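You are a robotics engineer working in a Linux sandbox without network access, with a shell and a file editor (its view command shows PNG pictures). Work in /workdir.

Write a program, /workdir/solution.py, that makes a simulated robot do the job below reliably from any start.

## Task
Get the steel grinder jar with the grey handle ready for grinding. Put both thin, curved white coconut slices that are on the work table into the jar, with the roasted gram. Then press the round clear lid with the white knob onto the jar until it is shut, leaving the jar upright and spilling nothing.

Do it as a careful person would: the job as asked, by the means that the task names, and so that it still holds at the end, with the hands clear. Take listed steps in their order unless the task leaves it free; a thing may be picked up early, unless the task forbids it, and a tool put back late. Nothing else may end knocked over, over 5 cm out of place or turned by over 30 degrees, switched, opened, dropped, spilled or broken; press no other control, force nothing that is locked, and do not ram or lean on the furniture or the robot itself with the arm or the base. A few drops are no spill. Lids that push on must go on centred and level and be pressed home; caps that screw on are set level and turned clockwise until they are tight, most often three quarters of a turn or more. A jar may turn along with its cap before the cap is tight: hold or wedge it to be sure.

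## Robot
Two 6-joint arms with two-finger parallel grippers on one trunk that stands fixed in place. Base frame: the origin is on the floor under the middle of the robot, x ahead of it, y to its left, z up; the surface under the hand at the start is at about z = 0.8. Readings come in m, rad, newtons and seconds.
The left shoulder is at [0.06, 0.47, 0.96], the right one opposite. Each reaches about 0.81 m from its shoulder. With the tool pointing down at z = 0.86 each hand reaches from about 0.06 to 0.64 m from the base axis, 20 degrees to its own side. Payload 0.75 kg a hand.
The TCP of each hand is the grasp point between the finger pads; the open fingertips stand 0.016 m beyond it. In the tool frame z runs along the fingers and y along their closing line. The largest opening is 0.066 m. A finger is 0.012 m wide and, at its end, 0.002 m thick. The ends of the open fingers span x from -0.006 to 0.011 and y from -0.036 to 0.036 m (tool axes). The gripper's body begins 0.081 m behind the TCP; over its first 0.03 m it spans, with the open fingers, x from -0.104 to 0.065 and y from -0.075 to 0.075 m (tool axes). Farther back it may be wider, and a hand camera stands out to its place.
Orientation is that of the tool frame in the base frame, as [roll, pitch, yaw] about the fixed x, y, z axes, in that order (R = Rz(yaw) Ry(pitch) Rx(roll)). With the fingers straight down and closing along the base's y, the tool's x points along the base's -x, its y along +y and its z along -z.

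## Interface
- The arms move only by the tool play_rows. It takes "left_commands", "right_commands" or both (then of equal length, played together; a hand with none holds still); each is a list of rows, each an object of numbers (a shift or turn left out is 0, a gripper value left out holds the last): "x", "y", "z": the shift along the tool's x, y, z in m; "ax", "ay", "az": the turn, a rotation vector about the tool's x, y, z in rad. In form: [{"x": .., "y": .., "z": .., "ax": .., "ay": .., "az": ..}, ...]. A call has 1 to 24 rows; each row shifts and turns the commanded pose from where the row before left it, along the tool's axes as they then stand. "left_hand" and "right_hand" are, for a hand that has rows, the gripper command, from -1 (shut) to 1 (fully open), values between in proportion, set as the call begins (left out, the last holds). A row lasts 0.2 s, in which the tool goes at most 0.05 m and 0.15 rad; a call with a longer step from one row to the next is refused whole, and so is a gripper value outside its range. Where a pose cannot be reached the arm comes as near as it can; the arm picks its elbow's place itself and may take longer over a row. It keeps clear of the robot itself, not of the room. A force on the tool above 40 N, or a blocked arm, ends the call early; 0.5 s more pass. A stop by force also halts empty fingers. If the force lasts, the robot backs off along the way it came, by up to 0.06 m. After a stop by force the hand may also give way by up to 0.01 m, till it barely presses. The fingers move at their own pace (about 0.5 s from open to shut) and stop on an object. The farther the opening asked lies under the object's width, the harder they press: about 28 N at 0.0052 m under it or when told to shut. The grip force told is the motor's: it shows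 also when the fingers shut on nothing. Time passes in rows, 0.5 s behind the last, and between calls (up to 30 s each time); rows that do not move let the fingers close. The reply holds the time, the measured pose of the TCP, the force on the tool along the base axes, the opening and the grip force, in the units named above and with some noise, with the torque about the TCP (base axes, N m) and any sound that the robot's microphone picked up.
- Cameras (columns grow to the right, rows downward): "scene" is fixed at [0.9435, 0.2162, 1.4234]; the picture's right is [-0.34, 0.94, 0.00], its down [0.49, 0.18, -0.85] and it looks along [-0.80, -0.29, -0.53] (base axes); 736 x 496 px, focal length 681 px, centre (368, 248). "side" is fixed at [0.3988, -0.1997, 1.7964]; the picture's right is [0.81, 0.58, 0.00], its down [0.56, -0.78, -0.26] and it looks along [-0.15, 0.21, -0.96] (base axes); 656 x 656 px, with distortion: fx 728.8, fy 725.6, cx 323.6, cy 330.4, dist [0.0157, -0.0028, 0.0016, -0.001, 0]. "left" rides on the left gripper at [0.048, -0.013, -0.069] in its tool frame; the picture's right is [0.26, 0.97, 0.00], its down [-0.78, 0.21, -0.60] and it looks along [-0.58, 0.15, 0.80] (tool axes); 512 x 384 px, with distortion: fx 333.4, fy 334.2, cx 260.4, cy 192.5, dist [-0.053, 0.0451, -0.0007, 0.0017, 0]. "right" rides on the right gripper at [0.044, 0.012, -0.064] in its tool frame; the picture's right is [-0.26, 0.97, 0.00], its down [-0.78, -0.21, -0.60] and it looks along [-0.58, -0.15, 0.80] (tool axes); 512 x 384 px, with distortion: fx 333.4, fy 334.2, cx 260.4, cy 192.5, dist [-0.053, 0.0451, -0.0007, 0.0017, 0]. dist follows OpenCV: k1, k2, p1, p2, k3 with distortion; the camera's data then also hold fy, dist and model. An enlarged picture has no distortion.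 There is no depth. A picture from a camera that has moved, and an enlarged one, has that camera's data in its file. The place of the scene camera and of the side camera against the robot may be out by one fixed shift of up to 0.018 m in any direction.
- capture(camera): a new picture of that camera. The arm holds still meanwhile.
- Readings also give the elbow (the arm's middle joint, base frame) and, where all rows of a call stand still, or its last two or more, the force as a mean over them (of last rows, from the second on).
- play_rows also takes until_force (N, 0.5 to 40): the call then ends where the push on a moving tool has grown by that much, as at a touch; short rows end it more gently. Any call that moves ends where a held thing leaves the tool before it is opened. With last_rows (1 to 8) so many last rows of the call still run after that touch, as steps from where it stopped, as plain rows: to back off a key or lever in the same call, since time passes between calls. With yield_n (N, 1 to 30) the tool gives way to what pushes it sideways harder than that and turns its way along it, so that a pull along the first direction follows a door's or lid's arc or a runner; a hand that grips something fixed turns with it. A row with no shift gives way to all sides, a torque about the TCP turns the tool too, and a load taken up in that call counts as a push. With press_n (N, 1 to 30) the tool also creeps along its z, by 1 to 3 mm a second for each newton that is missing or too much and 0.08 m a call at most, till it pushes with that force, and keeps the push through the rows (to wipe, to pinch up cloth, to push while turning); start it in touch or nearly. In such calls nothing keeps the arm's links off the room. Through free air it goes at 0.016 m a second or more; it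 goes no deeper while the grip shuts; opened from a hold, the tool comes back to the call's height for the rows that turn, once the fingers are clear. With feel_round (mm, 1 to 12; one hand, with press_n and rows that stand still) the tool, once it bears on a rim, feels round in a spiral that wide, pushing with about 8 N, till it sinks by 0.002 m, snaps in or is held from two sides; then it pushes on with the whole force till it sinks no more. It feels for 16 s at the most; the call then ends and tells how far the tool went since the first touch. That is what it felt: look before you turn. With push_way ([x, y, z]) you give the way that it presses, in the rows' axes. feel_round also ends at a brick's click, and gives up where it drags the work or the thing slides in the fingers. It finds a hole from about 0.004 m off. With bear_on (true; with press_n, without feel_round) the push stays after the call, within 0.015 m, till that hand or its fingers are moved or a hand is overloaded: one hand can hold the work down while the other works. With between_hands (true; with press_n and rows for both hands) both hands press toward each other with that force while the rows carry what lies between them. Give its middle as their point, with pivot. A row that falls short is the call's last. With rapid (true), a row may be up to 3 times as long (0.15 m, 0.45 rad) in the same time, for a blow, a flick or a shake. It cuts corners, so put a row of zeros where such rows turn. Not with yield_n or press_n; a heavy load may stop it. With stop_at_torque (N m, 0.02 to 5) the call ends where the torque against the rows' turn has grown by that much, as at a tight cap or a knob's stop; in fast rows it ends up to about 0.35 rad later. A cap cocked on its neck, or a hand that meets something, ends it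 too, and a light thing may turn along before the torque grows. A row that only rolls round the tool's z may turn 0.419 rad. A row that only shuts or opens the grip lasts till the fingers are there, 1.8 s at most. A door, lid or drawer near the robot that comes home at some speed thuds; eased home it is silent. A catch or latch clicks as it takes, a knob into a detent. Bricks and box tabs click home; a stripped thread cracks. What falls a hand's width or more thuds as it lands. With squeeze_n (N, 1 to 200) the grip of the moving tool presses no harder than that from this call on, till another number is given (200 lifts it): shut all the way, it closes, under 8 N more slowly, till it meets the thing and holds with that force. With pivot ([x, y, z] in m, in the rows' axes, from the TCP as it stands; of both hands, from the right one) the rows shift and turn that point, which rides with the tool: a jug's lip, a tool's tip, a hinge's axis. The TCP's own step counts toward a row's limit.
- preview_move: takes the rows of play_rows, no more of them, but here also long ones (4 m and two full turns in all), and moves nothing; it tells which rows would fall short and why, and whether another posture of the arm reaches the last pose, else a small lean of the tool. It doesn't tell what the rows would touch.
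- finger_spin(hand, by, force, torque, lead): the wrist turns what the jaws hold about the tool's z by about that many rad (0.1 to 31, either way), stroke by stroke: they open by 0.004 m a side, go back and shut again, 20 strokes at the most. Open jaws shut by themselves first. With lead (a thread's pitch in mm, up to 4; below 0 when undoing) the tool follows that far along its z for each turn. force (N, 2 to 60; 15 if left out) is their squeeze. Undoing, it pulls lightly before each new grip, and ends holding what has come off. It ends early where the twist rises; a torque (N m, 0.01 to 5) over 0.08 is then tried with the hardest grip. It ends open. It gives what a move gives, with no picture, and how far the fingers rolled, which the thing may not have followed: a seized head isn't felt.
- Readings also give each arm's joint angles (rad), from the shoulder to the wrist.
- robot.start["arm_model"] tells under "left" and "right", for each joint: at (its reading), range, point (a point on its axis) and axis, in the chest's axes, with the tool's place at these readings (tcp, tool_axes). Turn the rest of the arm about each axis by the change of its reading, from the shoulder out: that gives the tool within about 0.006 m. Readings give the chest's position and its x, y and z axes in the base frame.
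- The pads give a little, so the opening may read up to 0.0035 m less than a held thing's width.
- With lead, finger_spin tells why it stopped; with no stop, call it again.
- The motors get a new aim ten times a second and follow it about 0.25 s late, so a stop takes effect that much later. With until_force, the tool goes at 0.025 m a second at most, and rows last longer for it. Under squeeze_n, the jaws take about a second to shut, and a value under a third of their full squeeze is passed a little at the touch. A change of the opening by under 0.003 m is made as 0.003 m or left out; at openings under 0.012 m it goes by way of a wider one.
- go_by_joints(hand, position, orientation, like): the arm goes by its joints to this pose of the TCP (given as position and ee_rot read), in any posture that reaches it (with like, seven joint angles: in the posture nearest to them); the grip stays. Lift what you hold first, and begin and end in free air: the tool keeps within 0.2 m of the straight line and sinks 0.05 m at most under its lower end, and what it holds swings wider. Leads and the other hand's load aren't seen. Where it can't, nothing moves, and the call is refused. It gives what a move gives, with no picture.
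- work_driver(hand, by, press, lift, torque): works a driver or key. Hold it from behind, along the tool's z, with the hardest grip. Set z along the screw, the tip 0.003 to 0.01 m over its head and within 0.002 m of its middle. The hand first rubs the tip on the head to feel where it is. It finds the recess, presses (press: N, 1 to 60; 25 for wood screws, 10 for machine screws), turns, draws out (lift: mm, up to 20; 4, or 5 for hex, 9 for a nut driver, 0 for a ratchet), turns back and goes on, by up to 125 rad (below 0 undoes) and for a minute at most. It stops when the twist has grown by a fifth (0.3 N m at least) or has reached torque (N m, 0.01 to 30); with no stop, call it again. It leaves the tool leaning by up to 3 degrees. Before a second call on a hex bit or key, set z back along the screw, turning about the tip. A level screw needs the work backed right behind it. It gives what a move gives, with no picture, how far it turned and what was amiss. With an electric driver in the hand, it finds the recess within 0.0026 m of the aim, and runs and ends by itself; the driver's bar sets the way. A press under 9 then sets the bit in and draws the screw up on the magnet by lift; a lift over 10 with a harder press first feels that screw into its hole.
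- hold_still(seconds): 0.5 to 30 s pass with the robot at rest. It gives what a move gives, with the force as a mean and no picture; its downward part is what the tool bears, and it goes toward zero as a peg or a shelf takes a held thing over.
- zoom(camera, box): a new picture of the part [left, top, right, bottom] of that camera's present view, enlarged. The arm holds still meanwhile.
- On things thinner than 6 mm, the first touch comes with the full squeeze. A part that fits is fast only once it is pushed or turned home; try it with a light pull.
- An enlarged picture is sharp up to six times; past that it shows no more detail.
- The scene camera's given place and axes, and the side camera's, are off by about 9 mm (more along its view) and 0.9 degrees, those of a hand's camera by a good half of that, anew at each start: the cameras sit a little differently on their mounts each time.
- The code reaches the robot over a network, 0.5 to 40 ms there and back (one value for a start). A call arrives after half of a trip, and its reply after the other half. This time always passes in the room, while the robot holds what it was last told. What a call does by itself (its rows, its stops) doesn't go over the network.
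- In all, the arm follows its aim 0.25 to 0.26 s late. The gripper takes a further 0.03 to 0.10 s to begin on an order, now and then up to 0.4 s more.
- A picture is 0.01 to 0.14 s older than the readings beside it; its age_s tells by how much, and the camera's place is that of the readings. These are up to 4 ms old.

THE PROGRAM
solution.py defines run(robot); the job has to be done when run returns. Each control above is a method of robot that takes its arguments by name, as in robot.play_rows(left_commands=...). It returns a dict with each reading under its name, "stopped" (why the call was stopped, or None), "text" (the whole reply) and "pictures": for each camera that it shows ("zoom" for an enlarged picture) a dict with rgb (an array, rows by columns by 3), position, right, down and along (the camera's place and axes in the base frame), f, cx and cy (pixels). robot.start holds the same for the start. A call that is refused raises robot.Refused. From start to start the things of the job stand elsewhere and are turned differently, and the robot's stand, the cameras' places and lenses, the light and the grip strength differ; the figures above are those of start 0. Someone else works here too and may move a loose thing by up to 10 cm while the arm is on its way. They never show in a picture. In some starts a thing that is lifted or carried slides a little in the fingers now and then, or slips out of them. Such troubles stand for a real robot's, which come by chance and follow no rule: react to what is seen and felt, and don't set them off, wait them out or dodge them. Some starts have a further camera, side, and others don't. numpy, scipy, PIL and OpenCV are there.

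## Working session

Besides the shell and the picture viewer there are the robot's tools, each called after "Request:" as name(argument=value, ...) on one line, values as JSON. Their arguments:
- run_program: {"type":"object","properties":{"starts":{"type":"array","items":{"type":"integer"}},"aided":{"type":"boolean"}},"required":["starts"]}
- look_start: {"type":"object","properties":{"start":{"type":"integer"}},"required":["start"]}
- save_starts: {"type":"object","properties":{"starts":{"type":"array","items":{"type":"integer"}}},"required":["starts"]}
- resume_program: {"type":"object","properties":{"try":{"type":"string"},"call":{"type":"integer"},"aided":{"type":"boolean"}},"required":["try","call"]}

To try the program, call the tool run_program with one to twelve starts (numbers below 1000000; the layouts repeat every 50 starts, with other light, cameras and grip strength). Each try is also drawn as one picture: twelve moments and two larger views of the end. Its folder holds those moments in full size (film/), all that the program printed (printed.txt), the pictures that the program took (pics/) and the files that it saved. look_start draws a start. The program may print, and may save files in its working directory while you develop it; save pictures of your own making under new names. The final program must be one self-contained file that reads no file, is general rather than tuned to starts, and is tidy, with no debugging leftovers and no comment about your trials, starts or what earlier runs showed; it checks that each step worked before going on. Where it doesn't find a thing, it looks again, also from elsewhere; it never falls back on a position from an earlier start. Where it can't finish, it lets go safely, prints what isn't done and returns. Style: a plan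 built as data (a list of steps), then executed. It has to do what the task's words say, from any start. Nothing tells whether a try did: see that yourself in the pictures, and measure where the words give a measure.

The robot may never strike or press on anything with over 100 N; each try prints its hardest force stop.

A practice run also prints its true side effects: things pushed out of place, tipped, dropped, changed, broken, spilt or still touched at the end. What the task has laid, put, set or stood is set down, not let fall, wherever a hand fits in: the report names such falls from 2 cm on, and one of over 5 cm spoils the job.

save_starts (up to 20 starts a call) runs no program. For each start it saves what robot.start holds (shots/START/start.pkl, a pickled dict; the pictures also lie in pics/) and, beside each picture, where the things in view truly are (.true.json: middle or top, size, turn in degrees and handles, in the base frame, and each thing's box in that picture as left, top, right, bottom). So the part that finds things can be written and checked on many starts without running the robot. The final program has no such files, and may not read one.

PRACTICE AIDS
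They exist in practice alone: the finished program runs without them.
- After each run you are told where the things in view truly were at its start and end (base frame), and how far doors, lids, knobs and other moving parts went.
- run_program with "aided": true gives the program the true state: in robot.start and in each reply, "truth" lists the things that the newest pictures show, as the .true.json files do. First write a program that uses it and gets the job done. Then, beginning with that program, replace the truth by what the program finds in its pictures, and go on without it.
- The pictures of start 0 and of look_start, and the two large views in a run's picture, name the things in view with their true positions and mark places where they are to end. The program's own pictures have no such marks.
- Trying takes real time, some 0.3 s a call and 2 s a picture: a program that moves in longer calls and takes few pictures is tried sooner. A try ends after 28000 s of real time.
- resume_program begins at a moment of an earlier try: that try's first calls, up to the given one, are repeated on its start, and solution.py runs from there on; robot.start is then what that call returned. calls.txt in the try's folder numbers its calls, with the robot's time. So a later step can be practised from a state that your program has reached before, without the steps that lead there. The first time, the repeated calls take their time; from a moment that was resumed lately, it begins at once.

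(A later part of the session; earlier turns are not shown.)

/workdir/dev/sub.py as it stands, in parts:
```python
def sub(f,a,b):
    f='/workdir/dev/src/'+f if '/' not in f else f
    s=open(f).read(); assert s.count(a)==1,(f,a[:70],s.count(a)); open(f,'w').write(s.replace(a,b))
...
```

```bash
cd /workdir; grep "   r \[\|truth coconut\|shut on\|!!" runs/037_start25/log.txt | awk '/shut on/{c=14} c>0{print; c--}' | cut -c1-118 | head -120
```

```text
 152.7 #66 shut on 0.0099 7.2
 154.2 #67      r [495.6 -90.6 824.2] F [-7.6 -7.2 -5.3] w 0.0099 g 6.3  
 154.2 #67       truth coconut slice0.052 [ 0.524 -0.09   0.814] 38 -17.0
 155.1 #68      r [494.3 -92.1 821.4] F [25.6 23.6 -3.8] w 0.0099 g 7.0  
 155.1 #68       truth coconut slice0.052 [ 0.523 -0.092  0.811] 38 -16.0
 156.2 #69      r [495.7 -91.9 827. ] F [16.1 14.5 -5.2] w 0.0099 g 6.4  
 156.2 #69       truth coconut slice0.052 [ 0.524 -0.091  0.817] 38 -16.0
 158.0 #70      r [491.1 -95.6 870.4] F [ 2.  3. -8.] w 0.0099 g 6.3  
 158.0 #70       truth coconut slice0.052 [ 0.52  -0.095  0.86 ] 38 -16.0
 160.4 #71      r [ 474.4 -112.6  960.7] F [10.7  9.2  5.1] w 0.0003 g 0.0 stopped in row 7 (right hand): the held thi
 160.4 #71       truth coconut slice0.052 [ 0.566 -0.142  0.803] 15 -178.0
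 163.4 #73      r [ 474.2 -112.6  960.3] F [8.01 7.14 3.83] w 0.0003 g 0.0  
 165.1 #74      r [ 474.3 -112.6  960.2] F [6.48 5.74 2.9 ] w 0.0182 g 0.0  
 166.4 #75      r [ 470.1 -116.1  960.9] F [ 8.8  8.6 -4.2] w 0.0182 g 0.1  
 315.7 #140 shut on 0.0058 6.8
 317.6 #141      r [222.3   5.5 817.7] F [ 2.3 15.3 -1.7] w 0.0058 g 7.2  
 317.6 #141       truth coconut slice0.043 [0.232 0.004 0.804] 13 105.0
 319.4 #142      r [230.8  -7.9 819.2] F [ 1.6 14.1 -2.7] w 0.0048 g 5.9  
 319.4 #142       truth coconut slice0.043 [ 0.241 -0.01   0.803] 8 105.0
 321.8 #143      r [239.8 -24.3 819.8] F [ 3.1 16.3  0.8] w 0.0045 g 5.8  
 321.8 #143       truth coconut slice0.043 [ 0.249 -0.026  0.803] 8 104.0
 323.5 #144      r [247.6 -31.3 820.9] F [-4.1 -8.2 -0.5] w 0.0 g 26.3 stopped in row 4 (right hand): the held thing l
 323.5 #144       truth coconut slice0.043 [ 0.255 -0.031  0.802] 2 99.0
 325.2 #145      r [247.7 -31.2 821. ] F [ 0.92 -0.52  0.74] w 0.0179 g 0.1  
 325.2 #145       truth coconut slice0.043 [ 0.255 -0.031  0.802] 3 99.0
 327.8 #146      r [245.7 -32.9 874.3] F [ 0.  -1.2 -9.1] w 0.0179 g 0.1  
 330.5 #147      r [ 248.2  -34.  1003.7] F [ 0.9 -0.1 -9.9] w 0.0179 g 0.0  
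 330.5 #147 !! drag_slice the right arm was stopped in row 4 (right hand): the held thing left the tool; the commanded
 483.6 #213 shut on 0.0061 7.9
 486.0 #214       truth coconut slice0.043 [ 0.246 -0.004  0.802] 175 -88.0
 495.4 #219      r [ 291.3 -250.5 1132. ] F [-0.5  -1.19 -1.27] w 0.0659 g 0.0  
 499.8 #220      r [ 259.9 -502.5 1079.3] F [11.9  0.1  6.6] w 0.0659 g 0.0  
 551.7 #240      r [ 257.  -502.8 1079.5] F [ 2.42 -0.44  0.49] w 0.0659 g 0.0  
 556.8 #241      r [ 198.4 -268.5 1099.2] F [-5.4 -8.5 -8.5] w 0.0659 g 0.0  
 559.7 #243      r [ 217.   -80.8 1080.5] F [ -7.2 -19.  -11.3] w 0.0659 g 0.0  
 565.4 #245      r [ 341.9 -283.5 1073.4] F [12.3 11.6  7.8] w 0.0659 g 0.0  
 568.5 #246      r [ 381.5 -358.  1076.8] F [ 0.8  0.5 -4.5] w 0.0659 g 0.0  
 571.6 #248      r [ 358.4 -200.8 1001.5] F [-10.2 -11.3  -2.5] w 0.0659 g 0.1  
 577.3 #250      r [ 500.4 -217.9 1017.7] F [-17.8 -11.9  -7.4] w 0.0659 g 0.1  
 583.0 #252      r [ 448.7 -157.1 1005.7] F [-2.5 -2.1 -1.2] w 0.0659 g 0.0  
 588.3 #253      r [ 357.2  -59.5 1003.6] F [-12.9 -19.6  -7.3] w 0.0659 g 0.0  
 591.6 #254      r [ 339.5  -40.4 1001.4] F [-13.5 -20.7  -8.3] w 0.0659 g 0.0  
 634.6 #276 shut on 0.0074 12.1
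 636.2 #277       truth coconut slice0.043 [ 0.245 -0.002  0.809] 176 -94.0
 637.3 #278       truth coconut slice0.043 [ 0.247 -0.006  0.816] 176 -94.0
 639.0 #279       truth coconut slice0.043 [ 0.247 -0.005  0.858] 170 -93.0
 640.9 #280       truth coconut slice0.043 [ 0.248 -0.007  0.948] 170 -93.0
 642.8 #281      r [ 380.2 -149.2 1116.9] F [2.3 2.1 7.3] w 0.0659 g 0.0  
 642.8 #281       truth coconut slice0.043 [ 0.248 -0.007  0.949] 170 -93.0
 644.3 #282      r [ 380.3 -148.9 1116.4] F [1.53 0.95 6.93] w 0.0659 g 0.0  
 644.3 #282       truth coconut slice0.043 [ 0.248 -0.007  0.95 ] 170 -93.0
 647.8 #284       truth coconut slice0.043 [0.394 0.11  0.956] 179 -81.0
 649.1 #285       truth coconut slice0.043 [0.392 0.114 0.948] 180 -80.0
 650.8 #288       truth coconut slice0.043 [0.396 0.11  0.927] 179 -81.0
 652.5 #289       truth coconut slice0.043 [0.394 0.111 0.897] 179 -80.0
 653.5 #290       truth coconut slice0.043 [0.394 0.111 0.89 ] 180 -81.0
 703.3 #326 shut on 0.0074 6.8
 705.0 #327      r [ 547.6 -148.9  815.7] F [22.4 15.1 -0.6] w 0.0074 g 6.6  
 705.0 #327       truth coconut slice0.052 [ 0.556 -0.148  0.806] 11 -170.0
 706.5 #328      r [ 532.8 -153.1  815.4] F [20.7 13.7 -0.8] w 0.0074 g 7.1  
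 706.5 #328       truth coconut slice0.052 [ 0.542 -0.152  0.806] 11 -171.0
 708.0 #329      r [ 520.2 -156.   815.6] F [20.5 14.7 -0.5] w 0.0074 g 6.6  
 708.0 #329       truth coconut slice0.052 [ 0.529 -0.155  0.806] 11 -170.0
 709.6 #330      r [ 507.5 -160.2  815.6] F [19.3 13.3 -0.7] w 0.0074 g 6.8  
 709.6 #330       truth coconut slice0.052 [ 0.517 -0.159  0.806] 11 -170.0
 711.1 #331      r [ 494.1 -165.   815.4] F [17.1 12.9 -1.3] w 0.0074 g 7.1  
 711.1 #331       truth coconut slice0.052 [ 0.503 -0.164  0.806] 11 -170.0
 712.4 #332      r [ 481.7 -170.5  815.3] F [16.9 12.8 -2.3] w 0.0074 g 6.4  
 712.4 #332       truth coconut slice0.052 [ 0.491 -0.17   0.806] 11 -171.0
 713.9 #333      r [ 470.9 -174.2  815.3] F [15.7 12.2 -2.8] w 0.0074 g 6.4  
 887.3 #408 shut on 0.0061 8.2
 889.3 #409      r [ 456.2 -182.1  819.3] F [ 6.3  6.  -0.1] w 0.0 g 20.9 stopped in row 5 (right hand): the held thin
 889.3 #409       truth coconut slice0.052 [ 0.465 -0.18   0.803] 15 -178.0
 892.4 #411      r [ 456.  -182.3  819.1] F [5.37 4.62 0.2 ] w 0.0 g 21.7  
 894.1 #412      r [ 456.1 -182.3  819.1] F [-0.36 -0.03  0.18] w 0.0179 g 0.0  
 896.4 #413      r [ 454.3 -184.7  868.4] F [-0.3 -0.4 -8.6] w 0.0179 g 0.1  
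 898.9 #414      r [ 456.7 -183.   990.9] F [-0.3 -0.1 -8.2] w 0.0179 g 0.1  
 903.6 #415      r [ 258.2 -500.1 1085.6] F [12.8  0.2  5.8] w 0.0179 g 0.0  
 959.8 #436      r [ 255.6 -499.8 1086.1] F [3.18 0.38 1.82] w 0.0659 g 0.0  
 964.7 #437      r [ 199.7 -267.7 1096. ] F [-5.3 -8.6 -8.4] w 0.0659 g 0.1  
 967.6 #439      r [ 223.3  -80.3 1075.4] F [ -7.6 -18.5 -10.2] w 0.0659 g 0.1  
 973.3 #441      r [ 340.  -284.4 1076.8] F [10.7 11.3  5.7] w 0.0659 g 0.0  
 976.4 #442      r [ 379.9 -358.8 1081.7] F [13.1  8.2  7.1] w 0.0659 g 0.2  
 979.5 #444      r [ 358.8 -199.9  998.7] F [-10.7 -10.9  -3.4] w 0.0659 g 0.0  
1060.9 #486 shut on 0.0061 8.0
1062.4 #487      r [ 455.2 -183.7  818. ] F [ 3.8  3.5 -8.2] w 0.0058 g 7.4  
1062.4 #487       truth coconut slice0.052 [ 0.463 -0.183  0.806] 14 -179.0
1063.7 #488      r [ 458.2 -182.3  828.4] F [-0.5 -1.4 -9.3] w 0.0058 g 7.0  
1063.7 #488       truth coconut slice0.052 [ 0.466 -0.182  0.816] 14 -179.0
1065.4 #489      r [ 456.9 -182.4  872.1] F [ 0.1 -0.4 -9.3] w 0.0058 g 7.5  
1065.4 #489       truth coconut slice0.052 [ 0.465 -0.182  0.86 ] 14 -178.0
1067.5 #490      r [ 456.7 -183.1  963.7] F [-0.4 -0.3 -8.7] w 0.0058 g 7.4  
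1067.5 #490       truth coconut slice0.052 [ 0.465 -0.183  0.952] 15 -179.0
1072.4 #491      r [363.3  72.4 983.7] F [-14.3 -25.1  -6.2] w 0.0058 g 6.8  
1072.4 #491       truth coconut slice0.052 [0.37  0.075 0.973] 36 -155.0
1072.4 #491       truth coconut slice0.043 [0.405 0.115 0.856] 167 -75.0
1073.7 #492      r [364.3  78.9 959.1] F [ 0.4 -1.7  4.7] w 0.0058 g 7.1  
1073.7 #492       truth coconut slice0.052 [0.371 0.082 0.948] 36 -154.0
```

```bash
cd /workdir; cat > dev/surv.py <<'E'
import re,glob,numpy as np,collections,sys
pat=re.compile(r'\s*(\S+) #(\d+)\s+([lr]) \[([^\]]*)\] F \[([^\]]*)\] w (\S+) g (\S+)(.*)')
def carries(f):
    st={}; out=[]
    for l in open(f):
        m=pat.match(l)
        if not m: continue
        t,n,a,p,F,w,g,rest=m.groups(); p=np.array(p.split(),float)/1e3; w=float(w); g=float(g); t=float(t)
        s=st.get(a)
        held=(0.002<w<0.012 or 0.036<w<0.054) and g>2.2
        if s is None:
            if held and p[2]<0.822: st[a]=dict(n=int(n),p=p,d=0,w=w,t=t,T=0,steps=[],zmax=0,g=g,tl=t)
            continue
        d=np.linalg.norm(p-s['p'])
        if 'held thing left' in rest:
            if s['d']+d>0.005: out.append(dict(s,d=s['d']+d*0.8,lost=1,n1=int(n),z=p[2],dl=d))
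            st[a]=None
        elif not held:
            if s['d']>0.01: out.append(dict(s,lost=0,n1=int(n)))
            st[a]=None
        else: s['d']+=d; s['p']=p; s['zmax']=max(s['zmax'],p[2])
    return out
if __name__=='__main__':
    A=collections.defaultdict(list)
    for f in sorted(glob.glob('runs/0*/log.txt')):
        r=f.split('/')[1]
        if int(r[:3]) not in (31,32,36,37,38,39,40,43,46) and int(r[:3])<47: continue
        for c in carries(f):
            mode=('aT' if c['w']+c['g']/12e3>0.0088 else 'aG') if c['w']<0.02 else 'eT' if c['w']<0.046 else 'eG'
            A[int(r.split('start')[1])].append((mode,c['d'],c['lost'],r[:3],c['n']))
    for s in sorted(A): print(s,' '.join('%s%.2f%s'%(m,d,'X' if l else '') for m,d,l,_,_ in A[s] if d>0.06 or l))
    slippy=[s for s in A if any(l and d>0.03 for m,d,l,_,_ in A[s])]
    print('slippy',sorted(slippy))
    edges=[0,0.02,0.06,0.12,0.2,0.3,0.45,0.7,1.2,3]
    for modes in (('aT',),('aG',),('eT',),('eG',)):
        C=[(d,l) for s in slippy for m,d,l,_,_ in A[s] if m in modes]
        print(modes,len(C),' '.join('%d/%.1f'%(sum(l and a<=d<b for d,l in C),sum(np.clip(d-a,0,b-a) for d,l in C)) for a,b in zip(edges,edges[1:])))
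E
python3 dev/surv.py
```

```text
0 aG1.60 aT0.29X eT0.35 eG0.44
1 eG0.32 eT0.12 eT0.08 eT0.08 eT0.35 eG0.20 eG0.08 eG0.08 eG0.08 eG0.08 eG0.08 eG0.08 eG0.08 eG0.08 eG0.08 eG0.08 eG0.08 eG0.08 eG0.08
2 aG0.42 aG0.37 eG0.82 eG0.94 eG0.65 eG0.74 eG0.85 eG0.80 eG0.65 eG0.67 eT0.98
3 aG2.22 aT1.74
4 aT0.46 aG0.01X aG0.08X aG0.50 eT0.08X eT0.08X eT0.12X eT0.34 eG0.09X eG0.37X
5 aT0.35X aT0.27X aT0.43X aT0.25X aT0.44 aG0.01X aG0.47 eT0.86 eT0.92 eT0.35X eG1.11 eG0.50X eG0.70 eG0.27X eG0.16X eT1.70X eG0.51X aG2.15 aT0.68X aT2.07 aT0.59X eT2.00 eT0.78X eG0.15X eG1.26X eG0.12X eG0.18X eG0.33X eG0.05X aT2.06 eT0.28X eT0.05X eT0.07X eT0.25X eG0.23 eG0.08
6 aG0.31X aT1.88
7 aG0.49 aT0.49
8 aT2.05 aT0.12X
9 aG2.02 aT0.53 aG0.52 eT0.85 eT1.11 eT0.76 eG1.06X eG0.13X eT0.22X eG0.86 eG0.88 eT0.43X eT1.76X eG0.45X aT0.69X aG0.86X eT0.47X eT0.52X eT0.69X aT0.01X eT2.07 eT1.21X aT0.57X eG0.03X eG0.05X aG1.85X eG0.50X eG0.71X eG1.15X eG0.26X eT0.42 eG0.24 eG0.08 eG0.08 eG0.09 eG0.09 eG0.02X
10 aT0.36 aT0.52
11 aG1.44 aG0.01X
12 aG0.01X aT1.82 aT0.46 aG0.49 eT0.01X eT0.01X eG0.00X eG0.00X
13 aG0.25X aT0.58X
14 aT0.03X aT0.50 aT0.14X aG0.46 eT0.11X eG0.85 eG0.13X eG0.65X eT0.51X eG0.30X eT0.55X aT1.93 aG1.79X eT0.77X eT1.98X eT0.65X eT1.39X eT0.30X eT2.06 eT0.40 eG0.15X eG0.19X eG0.09X eG0.35
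15 aT0.42 aT0.45
16 aT0.49 aG0.10 aG0.48 eT0.53 eG0.45
17 aG0.02X aT0.52 aG0.10 aG0.82 aG0.39
18 aG1.24 aT0.15
19 aT0.47 aG0.48 eT0.41 eG0.24 eG0.08 eG0.08 eG0.08 eG0.08 eG0.09 eG0.08 eG0.08 eG0.08 eG0.08 eG0.08 eG0.08 eG0.08 eG0.08
20 aT0.52 aG0.48
21 aT0.48 aG0.42
22 aT0.07 aT0.41 aG0.51
23 aT0.37 aG0.39
24 aT0.04X aT0.39 aG0.47 eT0.34 eG0.41
25 aT0.14X aG0.05X aG0.01X aG0.42 aG0.11 aG0.52 eG1.05X eG0.76X eG0.41X eG0.56 eG0.81 eG0.83
27 aT0.23X aG0.46 eT0.27X eG0.73 eG0.22X eT0.53 eG0.60X eG0.60X eT0.75 eT0.76 eT0.13X eG0.71X eT0.51X eG1.22X aT0.71X eT1.47X eT0.21X aT0.59X eT0.08 eT0.27X eT0.75X eG0.10X eT0.44 eG0.11 eG0.04X eG0.08 eG0.08 eG0.08 eG0.07 eG0.08 eG0.07 eG0.08 eG0.08 eG0.08 eG0.08 eG0.08 eG0.08
29 aG0.37 aT0.39
slippy [0, 4, 5, 6, 8, 9, 13, 14, 24, 25, 27]
('aT',) 29 1/0.6 2/1.1 0/1.6 3/1.9 4/2.1 2/2.7 6/2.6 1/2.5 0/4.0
('aG',) 22 3/0.4 1/0.8 1/1.0 0/1.3 1/1.6 1/2.1 0/1.8 1/2.7 2/3.4
('eT',) 52 0/1.0 1/2.0 5/2.8 1/3.4 6/3.9 3/4.7 7/5.6 3/5.8 6/4.8
('eG',) 83 1/1.7 4/2.9 3/3.1 8/3.1 3/3.3 4/4.1 7/4.8 6/3.4 2/0.1
```

```bash
cd /workdir; sed -n '/^def slice_grasps/,/^def knob_grasps/p' dev/src_v4/6_plan.py; sed -n '/# The slices/,/# The lid/p' dev/src_v4/7_job.py; sed -n '/def bring/,/def spare_spots/p' dev/src_v4/7_job.py
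```

```text
def slice_grasps(arc):
    """Grasps across a slice. It is so thin that only upright fingers, their tips on the table, can lift it."""
    for way, flip, skew in product(np.linspace(-0.015, 0.015, 7), (0.0, np.pi), np.radians([0, -10, 10, -20, 20])):
        point, heading = arc.at(way)
        pose = hand_pose(point, heading + flip + skew, point=FINGERTIP)
        yield Option((130 * way) ** 2 + 6 * abs(skew), pose, 0.0, SLICE_OPENING)


def drag_grasps(arc):
    """Leaning grasps, across a slice or from end to end, by which it can be dragged."""
    middle, along = arc.at(0.0)
    chord = (arc.line[0] + arc.line[-1]) / 2
    for pitch, flip, skew in product(PITCHES, (0.0, np.pi), np.radians([0, -12, 12])):
        corner = FINGERTIP + [0.003 * np.sign(pitch), 0.0, 0.0]
        lift, cost = UP * 0.002 * abs(np.sin(pitch)), 5 * abs(pitch) + 8 * abs(skew)
        yield Option(cost, hand_pose(middle + lift, along + flip + skew, pitch, point=corner), pitch, SLICE_OPENING)
        yield Option(cost + 1, hand_pose(chord + lift, along + np.pi / 2 + flip + skew, pitch, point=corner), pitch)


def slice_drops(jar, outline, taken):
    """Poses that hold a slice just over the gram, if possible beside the spindle and the `taken` spots."""
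    taken = cKDTree(place(jar, np.vstack([taken, np.zeros(3)]))[:, :2])
    lowest = np.vstack([outline] + [finger_corners(side, SLICE_OPENING)[:4] for side in (-1, 1)])
    margins = np.where(np.arange(len(lowest)) < len(outline), 0.003, 0.007)
    for heading, ahead, aside in product(HEADINGS, (0.0, -0.008, 0.008), (0.0, -0.012, 0.012, -0.02, 0.02)):
        point = jar[:3, 3] + ahead * direction(heading) + aside * direction(heading + np.pi / 2)
        distances = taken.query(place(hand_pose(point, heading, point=FINGERTIP), outline)[:, :2])[0]
        overlap = np.mean(np.clip(1.5 - distances / 0.011, 0, 1))
        for pitch, roll in product(PITCHES, np.radians([0, 10, 18] if aside else [0]) * np.sign(aside)):
            pose = hand_pose(point, heading, pitch, roll, FINGERTIP)
            x, y, z = (place(pose, lowest) - jar[:3, 3]).T
            height = np.max(np.where(np.hypot(x, y) < 0.012, SPINDLE, GRAM) - TABLE + margins - z)
            cost = 4 * abs(pitch) + 3 * abs(roll) + 6 * overlap
            yield Option(cost, shifted(pose, UP * height), pitch, SLICE_OPENING)


def knob_grasps(lid, pitches):
    # The slices.

    def pinch(self, arm, grasp, arc):
        """Brings the fingertips down on both sides of a slice, and shuts them gently."""
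        if not shows_slice(self.approach(arm, grasp), arc):
            raise Trouble("the slice is no longer where it was")
        least, most = (0.002, 0.0115) if grasp.opening == SLICE_OPENING else (0.03, 0.062)
        for _ in range(3):
            if arm.touch_down(shifted(grasp.pose, -UP * 0.002)) > 0.0055:
                raise Trouble("a finger has landed on something")
            arm.grip(0.0, SLICE_SQUEEZE)
            if arm.opening < least:
                raise Trouble("the fingers have missed the slice")
            if arm.opening < most:
                return
            arm.grip(grasp.opening)
            arm.move(arm.raised(grasp.pose, 0.012), 0.012)
        raise Trouble("the fingers do not close on the slice")

    def drag_slice(self, arc):
        """Drags a slice that no upright hand can get at to a spot where one can."""
        def way_to(spot):
            return np.linspace(0, spot - arc.middle, round(apart(spot, arc.middle) / 0.015) + 2)[1:]

        def free(spot):
            points = np.vstack([place(grasp.pose, hand_surface(grasp.opening)), arc.line])
            swept = (points + way_to(spot)[:, None]).reshape(-1, 3)
            return (clearance(swept, self.jar, self.lid) > ROOM
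                    and all(cKDTree(swept).query(other.line)[0].min() > 0.012 for other in self.slices)
                    and arm.joints_for(shifted(grasp.pose, spot - arc.middle)) is not None)

        arm, grasp = self.choose_pick(list(self.off_slices(drag_grasps(arc))), lambda grasp: (), self.lid)
        spots = [] if arm is None else sorted(self.spare_spots(arm.shoulder, arc.middle), key=lambda each: each[0])
        spot = next((spot for _, spot in spots if free(spot)), None)
        if spot is None:
            raise Trouble("no hand can get at the slice")
        self.pinch(arm, grasp, arc)
        start = arm.pose
        try:
            for shift in way_to(spot):
                arm.move(shifted(start, shift), 0.008)
        finally:
            self.let_go(arm)

    def load_slice(self):
        """Brings one slice from the table onto the gram, or else to where it is easier to get at."""
        def drops(grasp):
            return slice_drops(self.jar, place(np.linalg.inv(grasp.pose), arc.line), self.taken)

        if not self.slices:
            raise Trouble("no slice is in sight on the table")
        arc = self.slices.pop(0)
        arm, grasp = self.choose_pick(list(self.off_slices(slice_grasps(arc))), drops, self.lid)
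        if arm is None:
            return self.drag_slice(arc)
        self.pinch(arm, grasp, arc)
        self.lift(arm, 0.0, place(arm.pose, FINGERTIP) - UP * 0.005, arc.line + UP * 0.003)

        drop = self.bring(arm, lambda: drops(grasp), 0.07, arm.load.points)
        if drop is None:
            return self.set_down(arm)
        arm.move(arm.raised(drop, 0.05), 0.012, within=0.003)
        arm.move(arm.raised(drop, 0.02), 0.012)
        if arm.opening < ON_ITS_FACES:
            drop = shifted(drop, UP * 0.005)
        if arm.lower(drop, 0.005) > 0.006:
            raise Trouble("the hand does not get down to the gram")
        if not self.check_jar(arm):
            raise Trouble("the jar has been moved")
        self.check_load(arm)
        self.let_go(arm)
        self.released += 1
        self.loaded = min(self.count_slices(), self.released)

    # The lid.
    def bring(self, arm, goals, height, outline=NO_POINTS):
        """Carries the load to `height` over the best of goals() at the jar, wherever that now is.

        Gives that goal, or None if the arm reaches none.
        """
        for _ in range(3):
            goal = cheapest(arm, goals(), self.jar, load=outline)
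            if goal is None:
                return None
            self.post_watcher(arm)
            arm.travel(goal.pose)
            arm.move(arm.raised(goal.pose, height), 0.02)
            self.check_load(arm)
            before = self.jar
            if self.check_jar(arm):
                return shifted(goal.pose, self.jar[:3, 3] - before[:3, 3])
        raise Trouble("the jar does not stay put")

    def spare_spots(self, shoulder, start):
```

```bash
cd /workdir; for s in 0 4 16 24 14; do echo == $s; grep "truth coconut\|laid\|carried\|lowered" runs/046_start$s/log.txt | awk '/carried/{c=22} c>0{print; c--} /laid/{c=0}' | cut -c1-100 | head -46; done
```

```text
== 0
 162.2 #67 carried [  37.5 -140.1  113.3] pitch 10 roll 0 twist 1.0
 162.2 #69       truth coconut slice0.043 [ 0.36  -0.12   0.912] 17 -148.0
 165.8 #70       truth coconut slice0.043 [ 0.337 -0.045  0.919] 18 -148.0
 166.7 #71       truth coconut slice0.043 [ 0.337 -0.044  0.914] 17 -148.0
 168.3 #72       truth coconut slice0.043 [ 0.333 -0.027  0.915] 17 -148.0
 169.8 #73       truth coconut slice0.043 [ 0.33  -0.011  0.914] 17 -148.0
 170.9 #74       truth coconut slice0.043 [ 0.329 -0.008  0.908] 18 -148.0
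 173.3 #75       truth coconut slice0.043 [0.318 0.023 0.881] 17 -148.0
 174.4 #76       truth coconut slice0.043 [0.319 0.027 0.876] 18 -148.0
 175.7 #77       truth coconut slice0.043 [0.318 0.027 0.873] 18 -148.0
 175.7 #77 lowered [-1.   1.3  0.7  5.7  2.1  1.2]
 178.1 #78       truth coconut slice0.043 [0.326 0.    0.86 ] 8 -167.0
 179.8 #79       truth coconut slice0.043 [0.326 0.    0.86 ] 7 -167.0
 181.9 #80 laid [-0.5  1.9 85.6] cost 8.5
 408.2 #189 carried [  37.5 -140.1  112.7] pitch 10 roll 0 twist 1.0
 411.8 #192       truth coconut slice0.052 [ 0.337 -0.044  0.918] 12 3.0
 412.7 #193       truth coconut slice0.052 [ 0.337 -0.041  0.916] 12 4.0
 413.6 #194       truth coconut slice0.052 [ 0.335 -0.044  0.913] 13 3.0
 414.9 #195       truth coconut slice0.052 [ 0.336 -0.043  0.913] 12 3.0
 416.7 #196       truth coconut slice0.052 [ 0.33  -0.027  0.916] 12 4.0
 416.7 #196       truth coconut slice0.043 [0.326 0.    0.859] 8 -167.0
 418.2 #197       truth coconut slice0.052 [ 0.326 -0.007  0.914] 12 4.0
 419.3 #198       truth coconut slice0.052 [ 0.327 -0.005  0.908] 12 4.0
 421.5 #199       truth coconut slice0.052 [0.316 0.024 0.886] 12 3.0
 422.6 #200       truth coconut slice0.052 [0.317 0.027 0.881] 12 3.0
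 423.9 #201       truth coconut slice0.052 [0.317 0.028 0.879] 12 4.0
 423.9 #201 lowered [0.3 1.5 1.1 5.  1.3 7.2]
 426.5 #202       truth coconut slice0.052 [0.321 0.023 0.862] 17 5.0
 426.5 #202       truth coconut slice0.043 [0.326 0.    0.859] 7 -167.0
 430.2 #204 laid [-0.5  1.9 91. ] cost 10.6
== 4
 974.6 #426 carried [ 102.5 -102.5  111.7] pitch 0 roll 0 twist 1.5
 974.6 #428       truth coconut slice0.043 [ 0.38  -0.091  0.918] 3 -118.0
 978.0 #429       truth coconut slice0.043 [ 0.324 -0.041  0.912] 3 -117.0
 978.9 #430       truth coconut slice0.043 [ 0.324 -0.039  0.914] 3 -118.0
 980.5 #431       truth coconut slice0.043 [ 0.312 -0.028  0.914] 3 -118.0
 982.0 #432       truth coconut slice0.043 [ 0.298 -0.012  0.914] 3 -118.0
 983.2 #433       truth coconut slice0.043 [ 0.298 -0.011  0.904] 3 -118.0
 985.3 #434       truth coconut slice0.043 [0.277 0.007 0.883] 3 -118.0
 986.2 #435       truth coconut slice0.043 [0.278 0.009 0.878] 3 -118.0
 987.4 #436       truth coconut slice0.043 [0.277 0.009 0.875] 3 -117.0
 988.3 #437       truth coconut slice0.043 [0.278 0.008 0.871] 3 -118.0
 988.3 #437 lowered [ 0.1  0.7 -1.  -2.9 -0.9 -0.7]
 990.1 #438       truth coconut slice0.043 [ 0.289 -0.005  0.859] 2 -109.0
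 992.2 #439       truth coconut slice0.043 [ 0.289 -0.005  0.859] 3 -110.0
 994.1 #440 laid [ 0.7 -0.7 83.7] cost 6.0
1220.9 #550 carried [ 102.5 -102.5  112.5] pitch 10 roll 0 twist 1.5
1224.3 #553       truth coconut slice0.052 [ 0.322 -0.038  0.914] 16 26.0
1225.8 #554       truth coconut slice0.052 [ 0.308 -0.027  0.916] 16 26.0
1227.6 #555       truth coconut slice0.052 [ 0.294 -0.007  0.915] 16 25.0
1228.9 #556       truth coconut slice0.052 [ 0.292 -0.01   0.906] 16 25.0
1231.4 #557       truth coconut slice0.052 [0.267 0.001 0.86 ] 13 -61.0
1231.4 #557       truth coconut slice0.043 [ 0.289 -0.006  0.859] 6 -111.0
1232.9 #558       truth coconut slice0.052 [0.267 0.001 0.86 ] 21 -60.0
1234.5 #559       truth coconut slice0.052 [0.267 0.002 0.86 ] 24 -59.0
1348.5 #602       truth coconut slice0.052 [0.267 0.002 0.86 ] 23 -58.0
1348.5 #602       truth coconut slice0.043 [ 0.289 -0.006  0.859] 7 -110.0
1376.8 #614       truth coconut slice0.052 [0.267 0.002 0.859] 23 -58.0
1388.0 #626 lowered [-1.6  1.2 -0.7  1.8  9.6  4.7]
1402.4 #634       truth coconut slice0.052 [0.267 0.002 0.859] 22 -58.0
1403.5 #637       truth coconut slice0.052 [0.267 0.002 0.859] 23 -58.0
1405.7 #640       truth coconut slice0.052 [0.267 0.002 0.859] 22 -58.0
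1418.6 #654       truth coconut slice0.052 [0.266 0.004 0.859] 23 -54.0
1418.6 #654       truth coconut slice0.043 [ 0.289 -0.004  0.859] 7 -116.0
1418.6 #654 lowered [-0.1  0.7  0.4 -2.7 -0.8 -2.3]
== 16
 160.7 #69 carried [ 102.5 -102.5  115.4] pitch -20 roll 0 twist -1.6
 164.1 #72       truth coconut slice0.043 [ 0.334 -0.001  0.917] 24 -117.0
 165.0 #73       truth coconut slice0.043 [0.336 0.002 0.916] 24 -117.0
 166.3 #74       truth coconut slice0.043 [ 0.337 -0.001  0.915] 24 -117.0
 169.0 #76       truth coconut slice0.043 [0.323 0.012 0.918] 24 -117.0
 170.9 #77       truth coconut slice0.043 [0.305 0.031 0.916] 24 -117.0
 172.0 #78       truth coconut slice0.043 [0.305 0.033 0.909] 24 -117.0
 174.3 #79       truth coconut slice0.043 [0.275 0.059 0.887] 24 -117.0
 175.4 #80       truth coconut slice0.043 [0.275 0.06  0.882] 24 -117.0
 176.8 #81       truth coconut slice0.043 [0.277 0.06  0.88 ] 24 -117.0
 176.8 #81 lowered [ 0.8 -0.2  0.5  0.3 -0.2  1.3]
 178.5 #82       truth coconut slice0.043 [0.257 0.077 0.859] 6 -124.0
 180.4 #83       truth coconut slice0.043 [0.257 0.076 0.859] 10 -124.0
 182.6 #84       truth coconut slice0.043 [0.257 0.076 0.859] 9 -124.0
 182.6 #84 laid [-4.8  4.8 91.4] cost 16.5
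 412.6 #198 carried [123.3 -76.3 116.5] pitch 10 roll 10 twist -1.5
 415.9 #201       truth coconut slice0.052 [0.339 0.017 0.922] 9 46.0
 416.9 #202       truth coconut slice0.052 [0.338 0.018 0.918] 8 45.0
 418.2 #203       truth coconut slice0.052 [0.339 0.018 0.918] 8 45.0
 419.9 #204       truth coconut slice0.052 [0.324 0.024 0.918] 8 45.0
 421.6 #205       truth coconut slice0.052 [0.305 0.038 0.917] 8 46.0
 422.8 #206       truth coconut slice0.052 [0.304 0.04  0.907] 8 46.0
 424.7 #207       truth coconut slice0.052 [0.284 0.057 0.897] 8 46.0
 425.6 #208       truth coconut slice0.052 [0.284 0.059 0.893] 8 46.0
 426.9 #209       truth coconut slice0.052 [0.284 0.059 0.886] 8 45.0
 426.9 #209 lowered [-0.5  0.6  0.3 -0.7 -4.4 -2.1]
 428.6 #210       truth coconut slice0.052 [0.294 0.054 0.859] 28 90.0
 432.3 #212 laid [ 3.2  1.6 98.4] cost 17.3
== 24
 330.2 #146 carried [  37.5 -140.1  111. ] pitch 0 roll 0 twist -2.1
 333.5 #149       truth coconut slice0.043 [ 0.32  -0.12   0.913] 7 -146.0
 334.4 #150       truth coconut slice0.043 [ 0.319 -0.119  0.913] 7 -146.0
 336.0 #151       truth coconut slice0.043 [ 0.314 -0.103  0.911] 7 -146.0
 337.5 #152       truth coconut slice0.043 [ 0.309 -0.082  0.912] 6 -146.0
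 338.6 #153       truth coconut slice0.043 [ 0.31  -0.081  0.906] 7 -146.0
 341.0 #154       truth coconut slice0.043 [ 0.3   -0.049  0.878] 6 -146.0
 342.1 #155       truth coconut slice0.043 [ 0.301 -0.047  0.874] 7 -146.0
 343.2 #156       truth coconut slice0.043 [ 0.3   -0.047  0.871] 7 -146.0
 343.2 #156 lowered [-0.5  0.4  1.1  5.  -2.7  1.3]
 344.9 #157       truth coconut slice0.043 [ 0.303 -0.063  0.858] 8 -146.0
 349.1 #159 laid [-0.3  1.  82.7] cost 6.8
 397.9 #191 carried [ 102.5 -102.5  111.1] pitch 0 roll 0 twist 1.6
 401.3 #194       truth coconut slice0.052 [ 0.35  -0.1    0.911] 17 41.0
 402.6 #195       truth coconut slice0.052 [ 0.349 -0.1    0.913] 17 40.0
 404.3 #196       truth coconut slice0.052 [ 0.337 -0.087  0.913] 17 40.0
 405.9 #197       truth coconut slice0.052 [ 0.324 -0.072  0.913] 16 41.0
 407.0 #198       truth coconut slice0.052 [ 0.324 -0.071  0.905] 16 41.0
 408.9 #199       truth coconut slice0.052 [ 0.304 -0.052  0.888] 16 40.0
 409.9 #200       truth coconut slice0.052 [ 0.303 -0.053  0.883] 17 41.0
 411.0 #201       truth coconut slice0.052 [ 0.304 -0.051  0.877] 17 40.0
 411.0 #201 lowered [ 0.5  1.2  0.3 -1.4  0.  -5.9]
 412.7 #202       truth coconut slice0.052 [ 0.305 -0.05   0.86 ] 18 38.0
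 412.7 #202       truth coconut slice0.043 [ 0.304 -0.065  0.858] 11 -142.0
 414.9 #203       truth coconut slice0.052 [ 0.306 -0.05   0.86 ] 17 38.0
 416.6 #204       truth coconut slice0.052 [ 0.306 -0.05   0.86 ] 16 38.0
 416.6 #204       truth coconut slice0.043 [ 0.305 -0.065  0.858] 10 -142.0
 416.6 #204 laid [ 0.7 -0.7 89.1] cost 8.7
== 14
 160.2 #69 carried [ -37.5 -140.1  113.1] pitch 10 roll 0 twist 0.6
 163.6 #72       truth coconut slice0.043 [ 0.412 -0.093  0.917] 17 -176.0
 164.6 #73       truth coconut slice0.043 [ 0.412 -0.092  0.915] 17 -176.0
 165.9 #74       truth coconut slice0.043 [ 0.415 -0.074  0.914] 17 -176.0
 167.3 #75       truth coconut slice0.043 [ 0.42  -0.059  0.914] 17 -176.0
 168.4 #76       truth coconut slice0.043 [ 0.422 -0.057  0.906] 17 -176.0
 170.6 #77       truth coconut slice0.043 [ 0.428 -0.025  0.887] 16 -176.0
 171.7 #78       truth coconut slice0.043 [ 0.43  -0.022  0.88 ] 17 -176.0
 173.3 #79       truth coconut slice0.043 [ 0.429 -0.022  0.879] 17 -176.0
 173.3 #79 lowered [-0.7  0.7 -0.2  0.2  2.8  4.7]
 175.0 #80       truth coconut slice0.043 [ 0.424 -0.049  0.859] 2 162.0
 178.5 #82 laid [ 0.5  1.9 91.3] cost 10.8
 953.0 #426 carried [  -0.  -145.   116.1] pitch 0 roll 10 twist -2.3
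 953.0 #428       truth coconut slice0.052 [ 0.431 -0.166  0.923] 152 -172.0
 956.2 #429       truth coconut slice0.052 [ 0.43  -0.095  0.914] 153 -171.0
 957.8 #430       truth coconut slice0.052 [ 0.431 -0.09   0.919] 152 -171.0
 958.7 #431       truth coconut slice0.052 [ 0.431 -0.091  0.918] 152 -171.0
 960.4 #432       truth coconut slice0.052 [ 0.429 -0.076  0.916] 153 -171.0
 962.0 #433       truth coconut slice0.052 [ 0.43  -0.055  0.917] 153 -171.0
 963.3 #434       truth coconut slice0.052 [ 0.429 -0.053  0.905] 152 -171.0
 965.7 #435       truth coconut slice0.052 [ 0.435 -0.019  0.9  ] 152 -171.0
 966.9 #436       truth coconut slice0.052 [ 0.436 -0.016  0.896] 152 -171.0
 967.8 #437       truth coconut slice0.052 [ 0.435 -0.019  0.889] 153 -171.0
 968.8 #438       truth coconut slice0.052 [ 0.434 -0.018  0.887] 152 -171.0
 969.7 #439       truth coconut slice0.052 [ 0.434 -0.018  0.885] 152 -171.0
 969.7 #439 lowered [-0.4  0.8 -0.3  2.5  1.9 -2. ]
 971.5 #440       truth coconut slice0.052 [ 0.429 -0.027  0.859] 132 -166.0
 973.6 #441       truth coconut slice0.052 [ 0.429 -0.027  0.859] 133 -166.0
 975.4 #442 laid [ 3.   1.  97.8] cost 10.5
1083.6 #518 carried [-149.6 -105.2   53.7] pitch -20 roll 0 twist 2.8
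1095.5 #529 lowered [  0.   -1.4   3.9 -10.2  -2.6  -1.4]
1207.4 #570       truth coconut slice0.052 [ 0.429 -0.027  0.859] 135 -166.0
1229.3 #581       truth coconut slice0.052 [ 0.429 -0.027  0.859] 136 -167.0
1236.4 #588 lowered [-0.2 -0.2 -0.4 -5.   2.2  2.3]
1250.5 #594       truth coconut slice0.052 [ 0.429 -0.027  0.859] 135 -167.0
1254.3 #598       truth coconut slice0.052 [ 0.429 -0.027  0.859] 136 -167.0
1256.4 #601       truth coconut slice0.052 [ 0.429 -0.027  0.859] 135 -167.0
1261.4 #609 lowered [ 0.  -0.3 -1.  -3.1  4.4 -4.2]
1269.9 #617       truth coconut slice0.052 [ 0.429 -0.027  0.859] 134 -167.0
```

```bash
cd /workdir; cp -r dev/src dev/src_v5
grep -n "def off_slices" -A8 dev/src_v4/7_job.py; grep -n "SLICE_OPENING =" dev/src_v4/*.py
python3 - <<'E'
import sys
sys.path.insert(0,'dev')
from sub import sub, between
print(open('dev/sub.py').read())
E
```

```text
205:    def off_slices(self, grasps):
206-        """These grasps, made dearer where a slice that is still to be fetched lies between or under the fingers."""
207-        others = np.vstack([NO_POINTS] + [arc.line for arc in self.slices])
208-        for grasp in grasps:
209-            x, y, _ = (place(np.linalg.inv(grasp.pose), others) - FINGERTIP).T
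210-            in_the_way = (np.abs(x) < 0.011) & (np.abs(y) < grasp.opening / 2 + 0.008)
211-            yield replace(grasp, cost=grasp.cost + 5 * in_the_way.sum())
212-
213-    def lift(self, arm, pitch, foot, points):
dev/src_v4/6_plan.py:8:SLICE_OPENING = 0.022
def sub(f,a,b):
    f='/workdir/dev/src/'+f if '/' not in f else f
    s=open(f).read(); assert s.count(a)==1,(f,a[:70],s.count(a)); open(f,'w').write(s.replace(a,b))
def between(f,a,b,new):
    f='/workdir/dev/src/'+f if '/' not in f else f
    s=open(f).read(); i=s.index(a); j=s.index(b,i); open(f,'w').write(s[:i]+new+s[j:])
```

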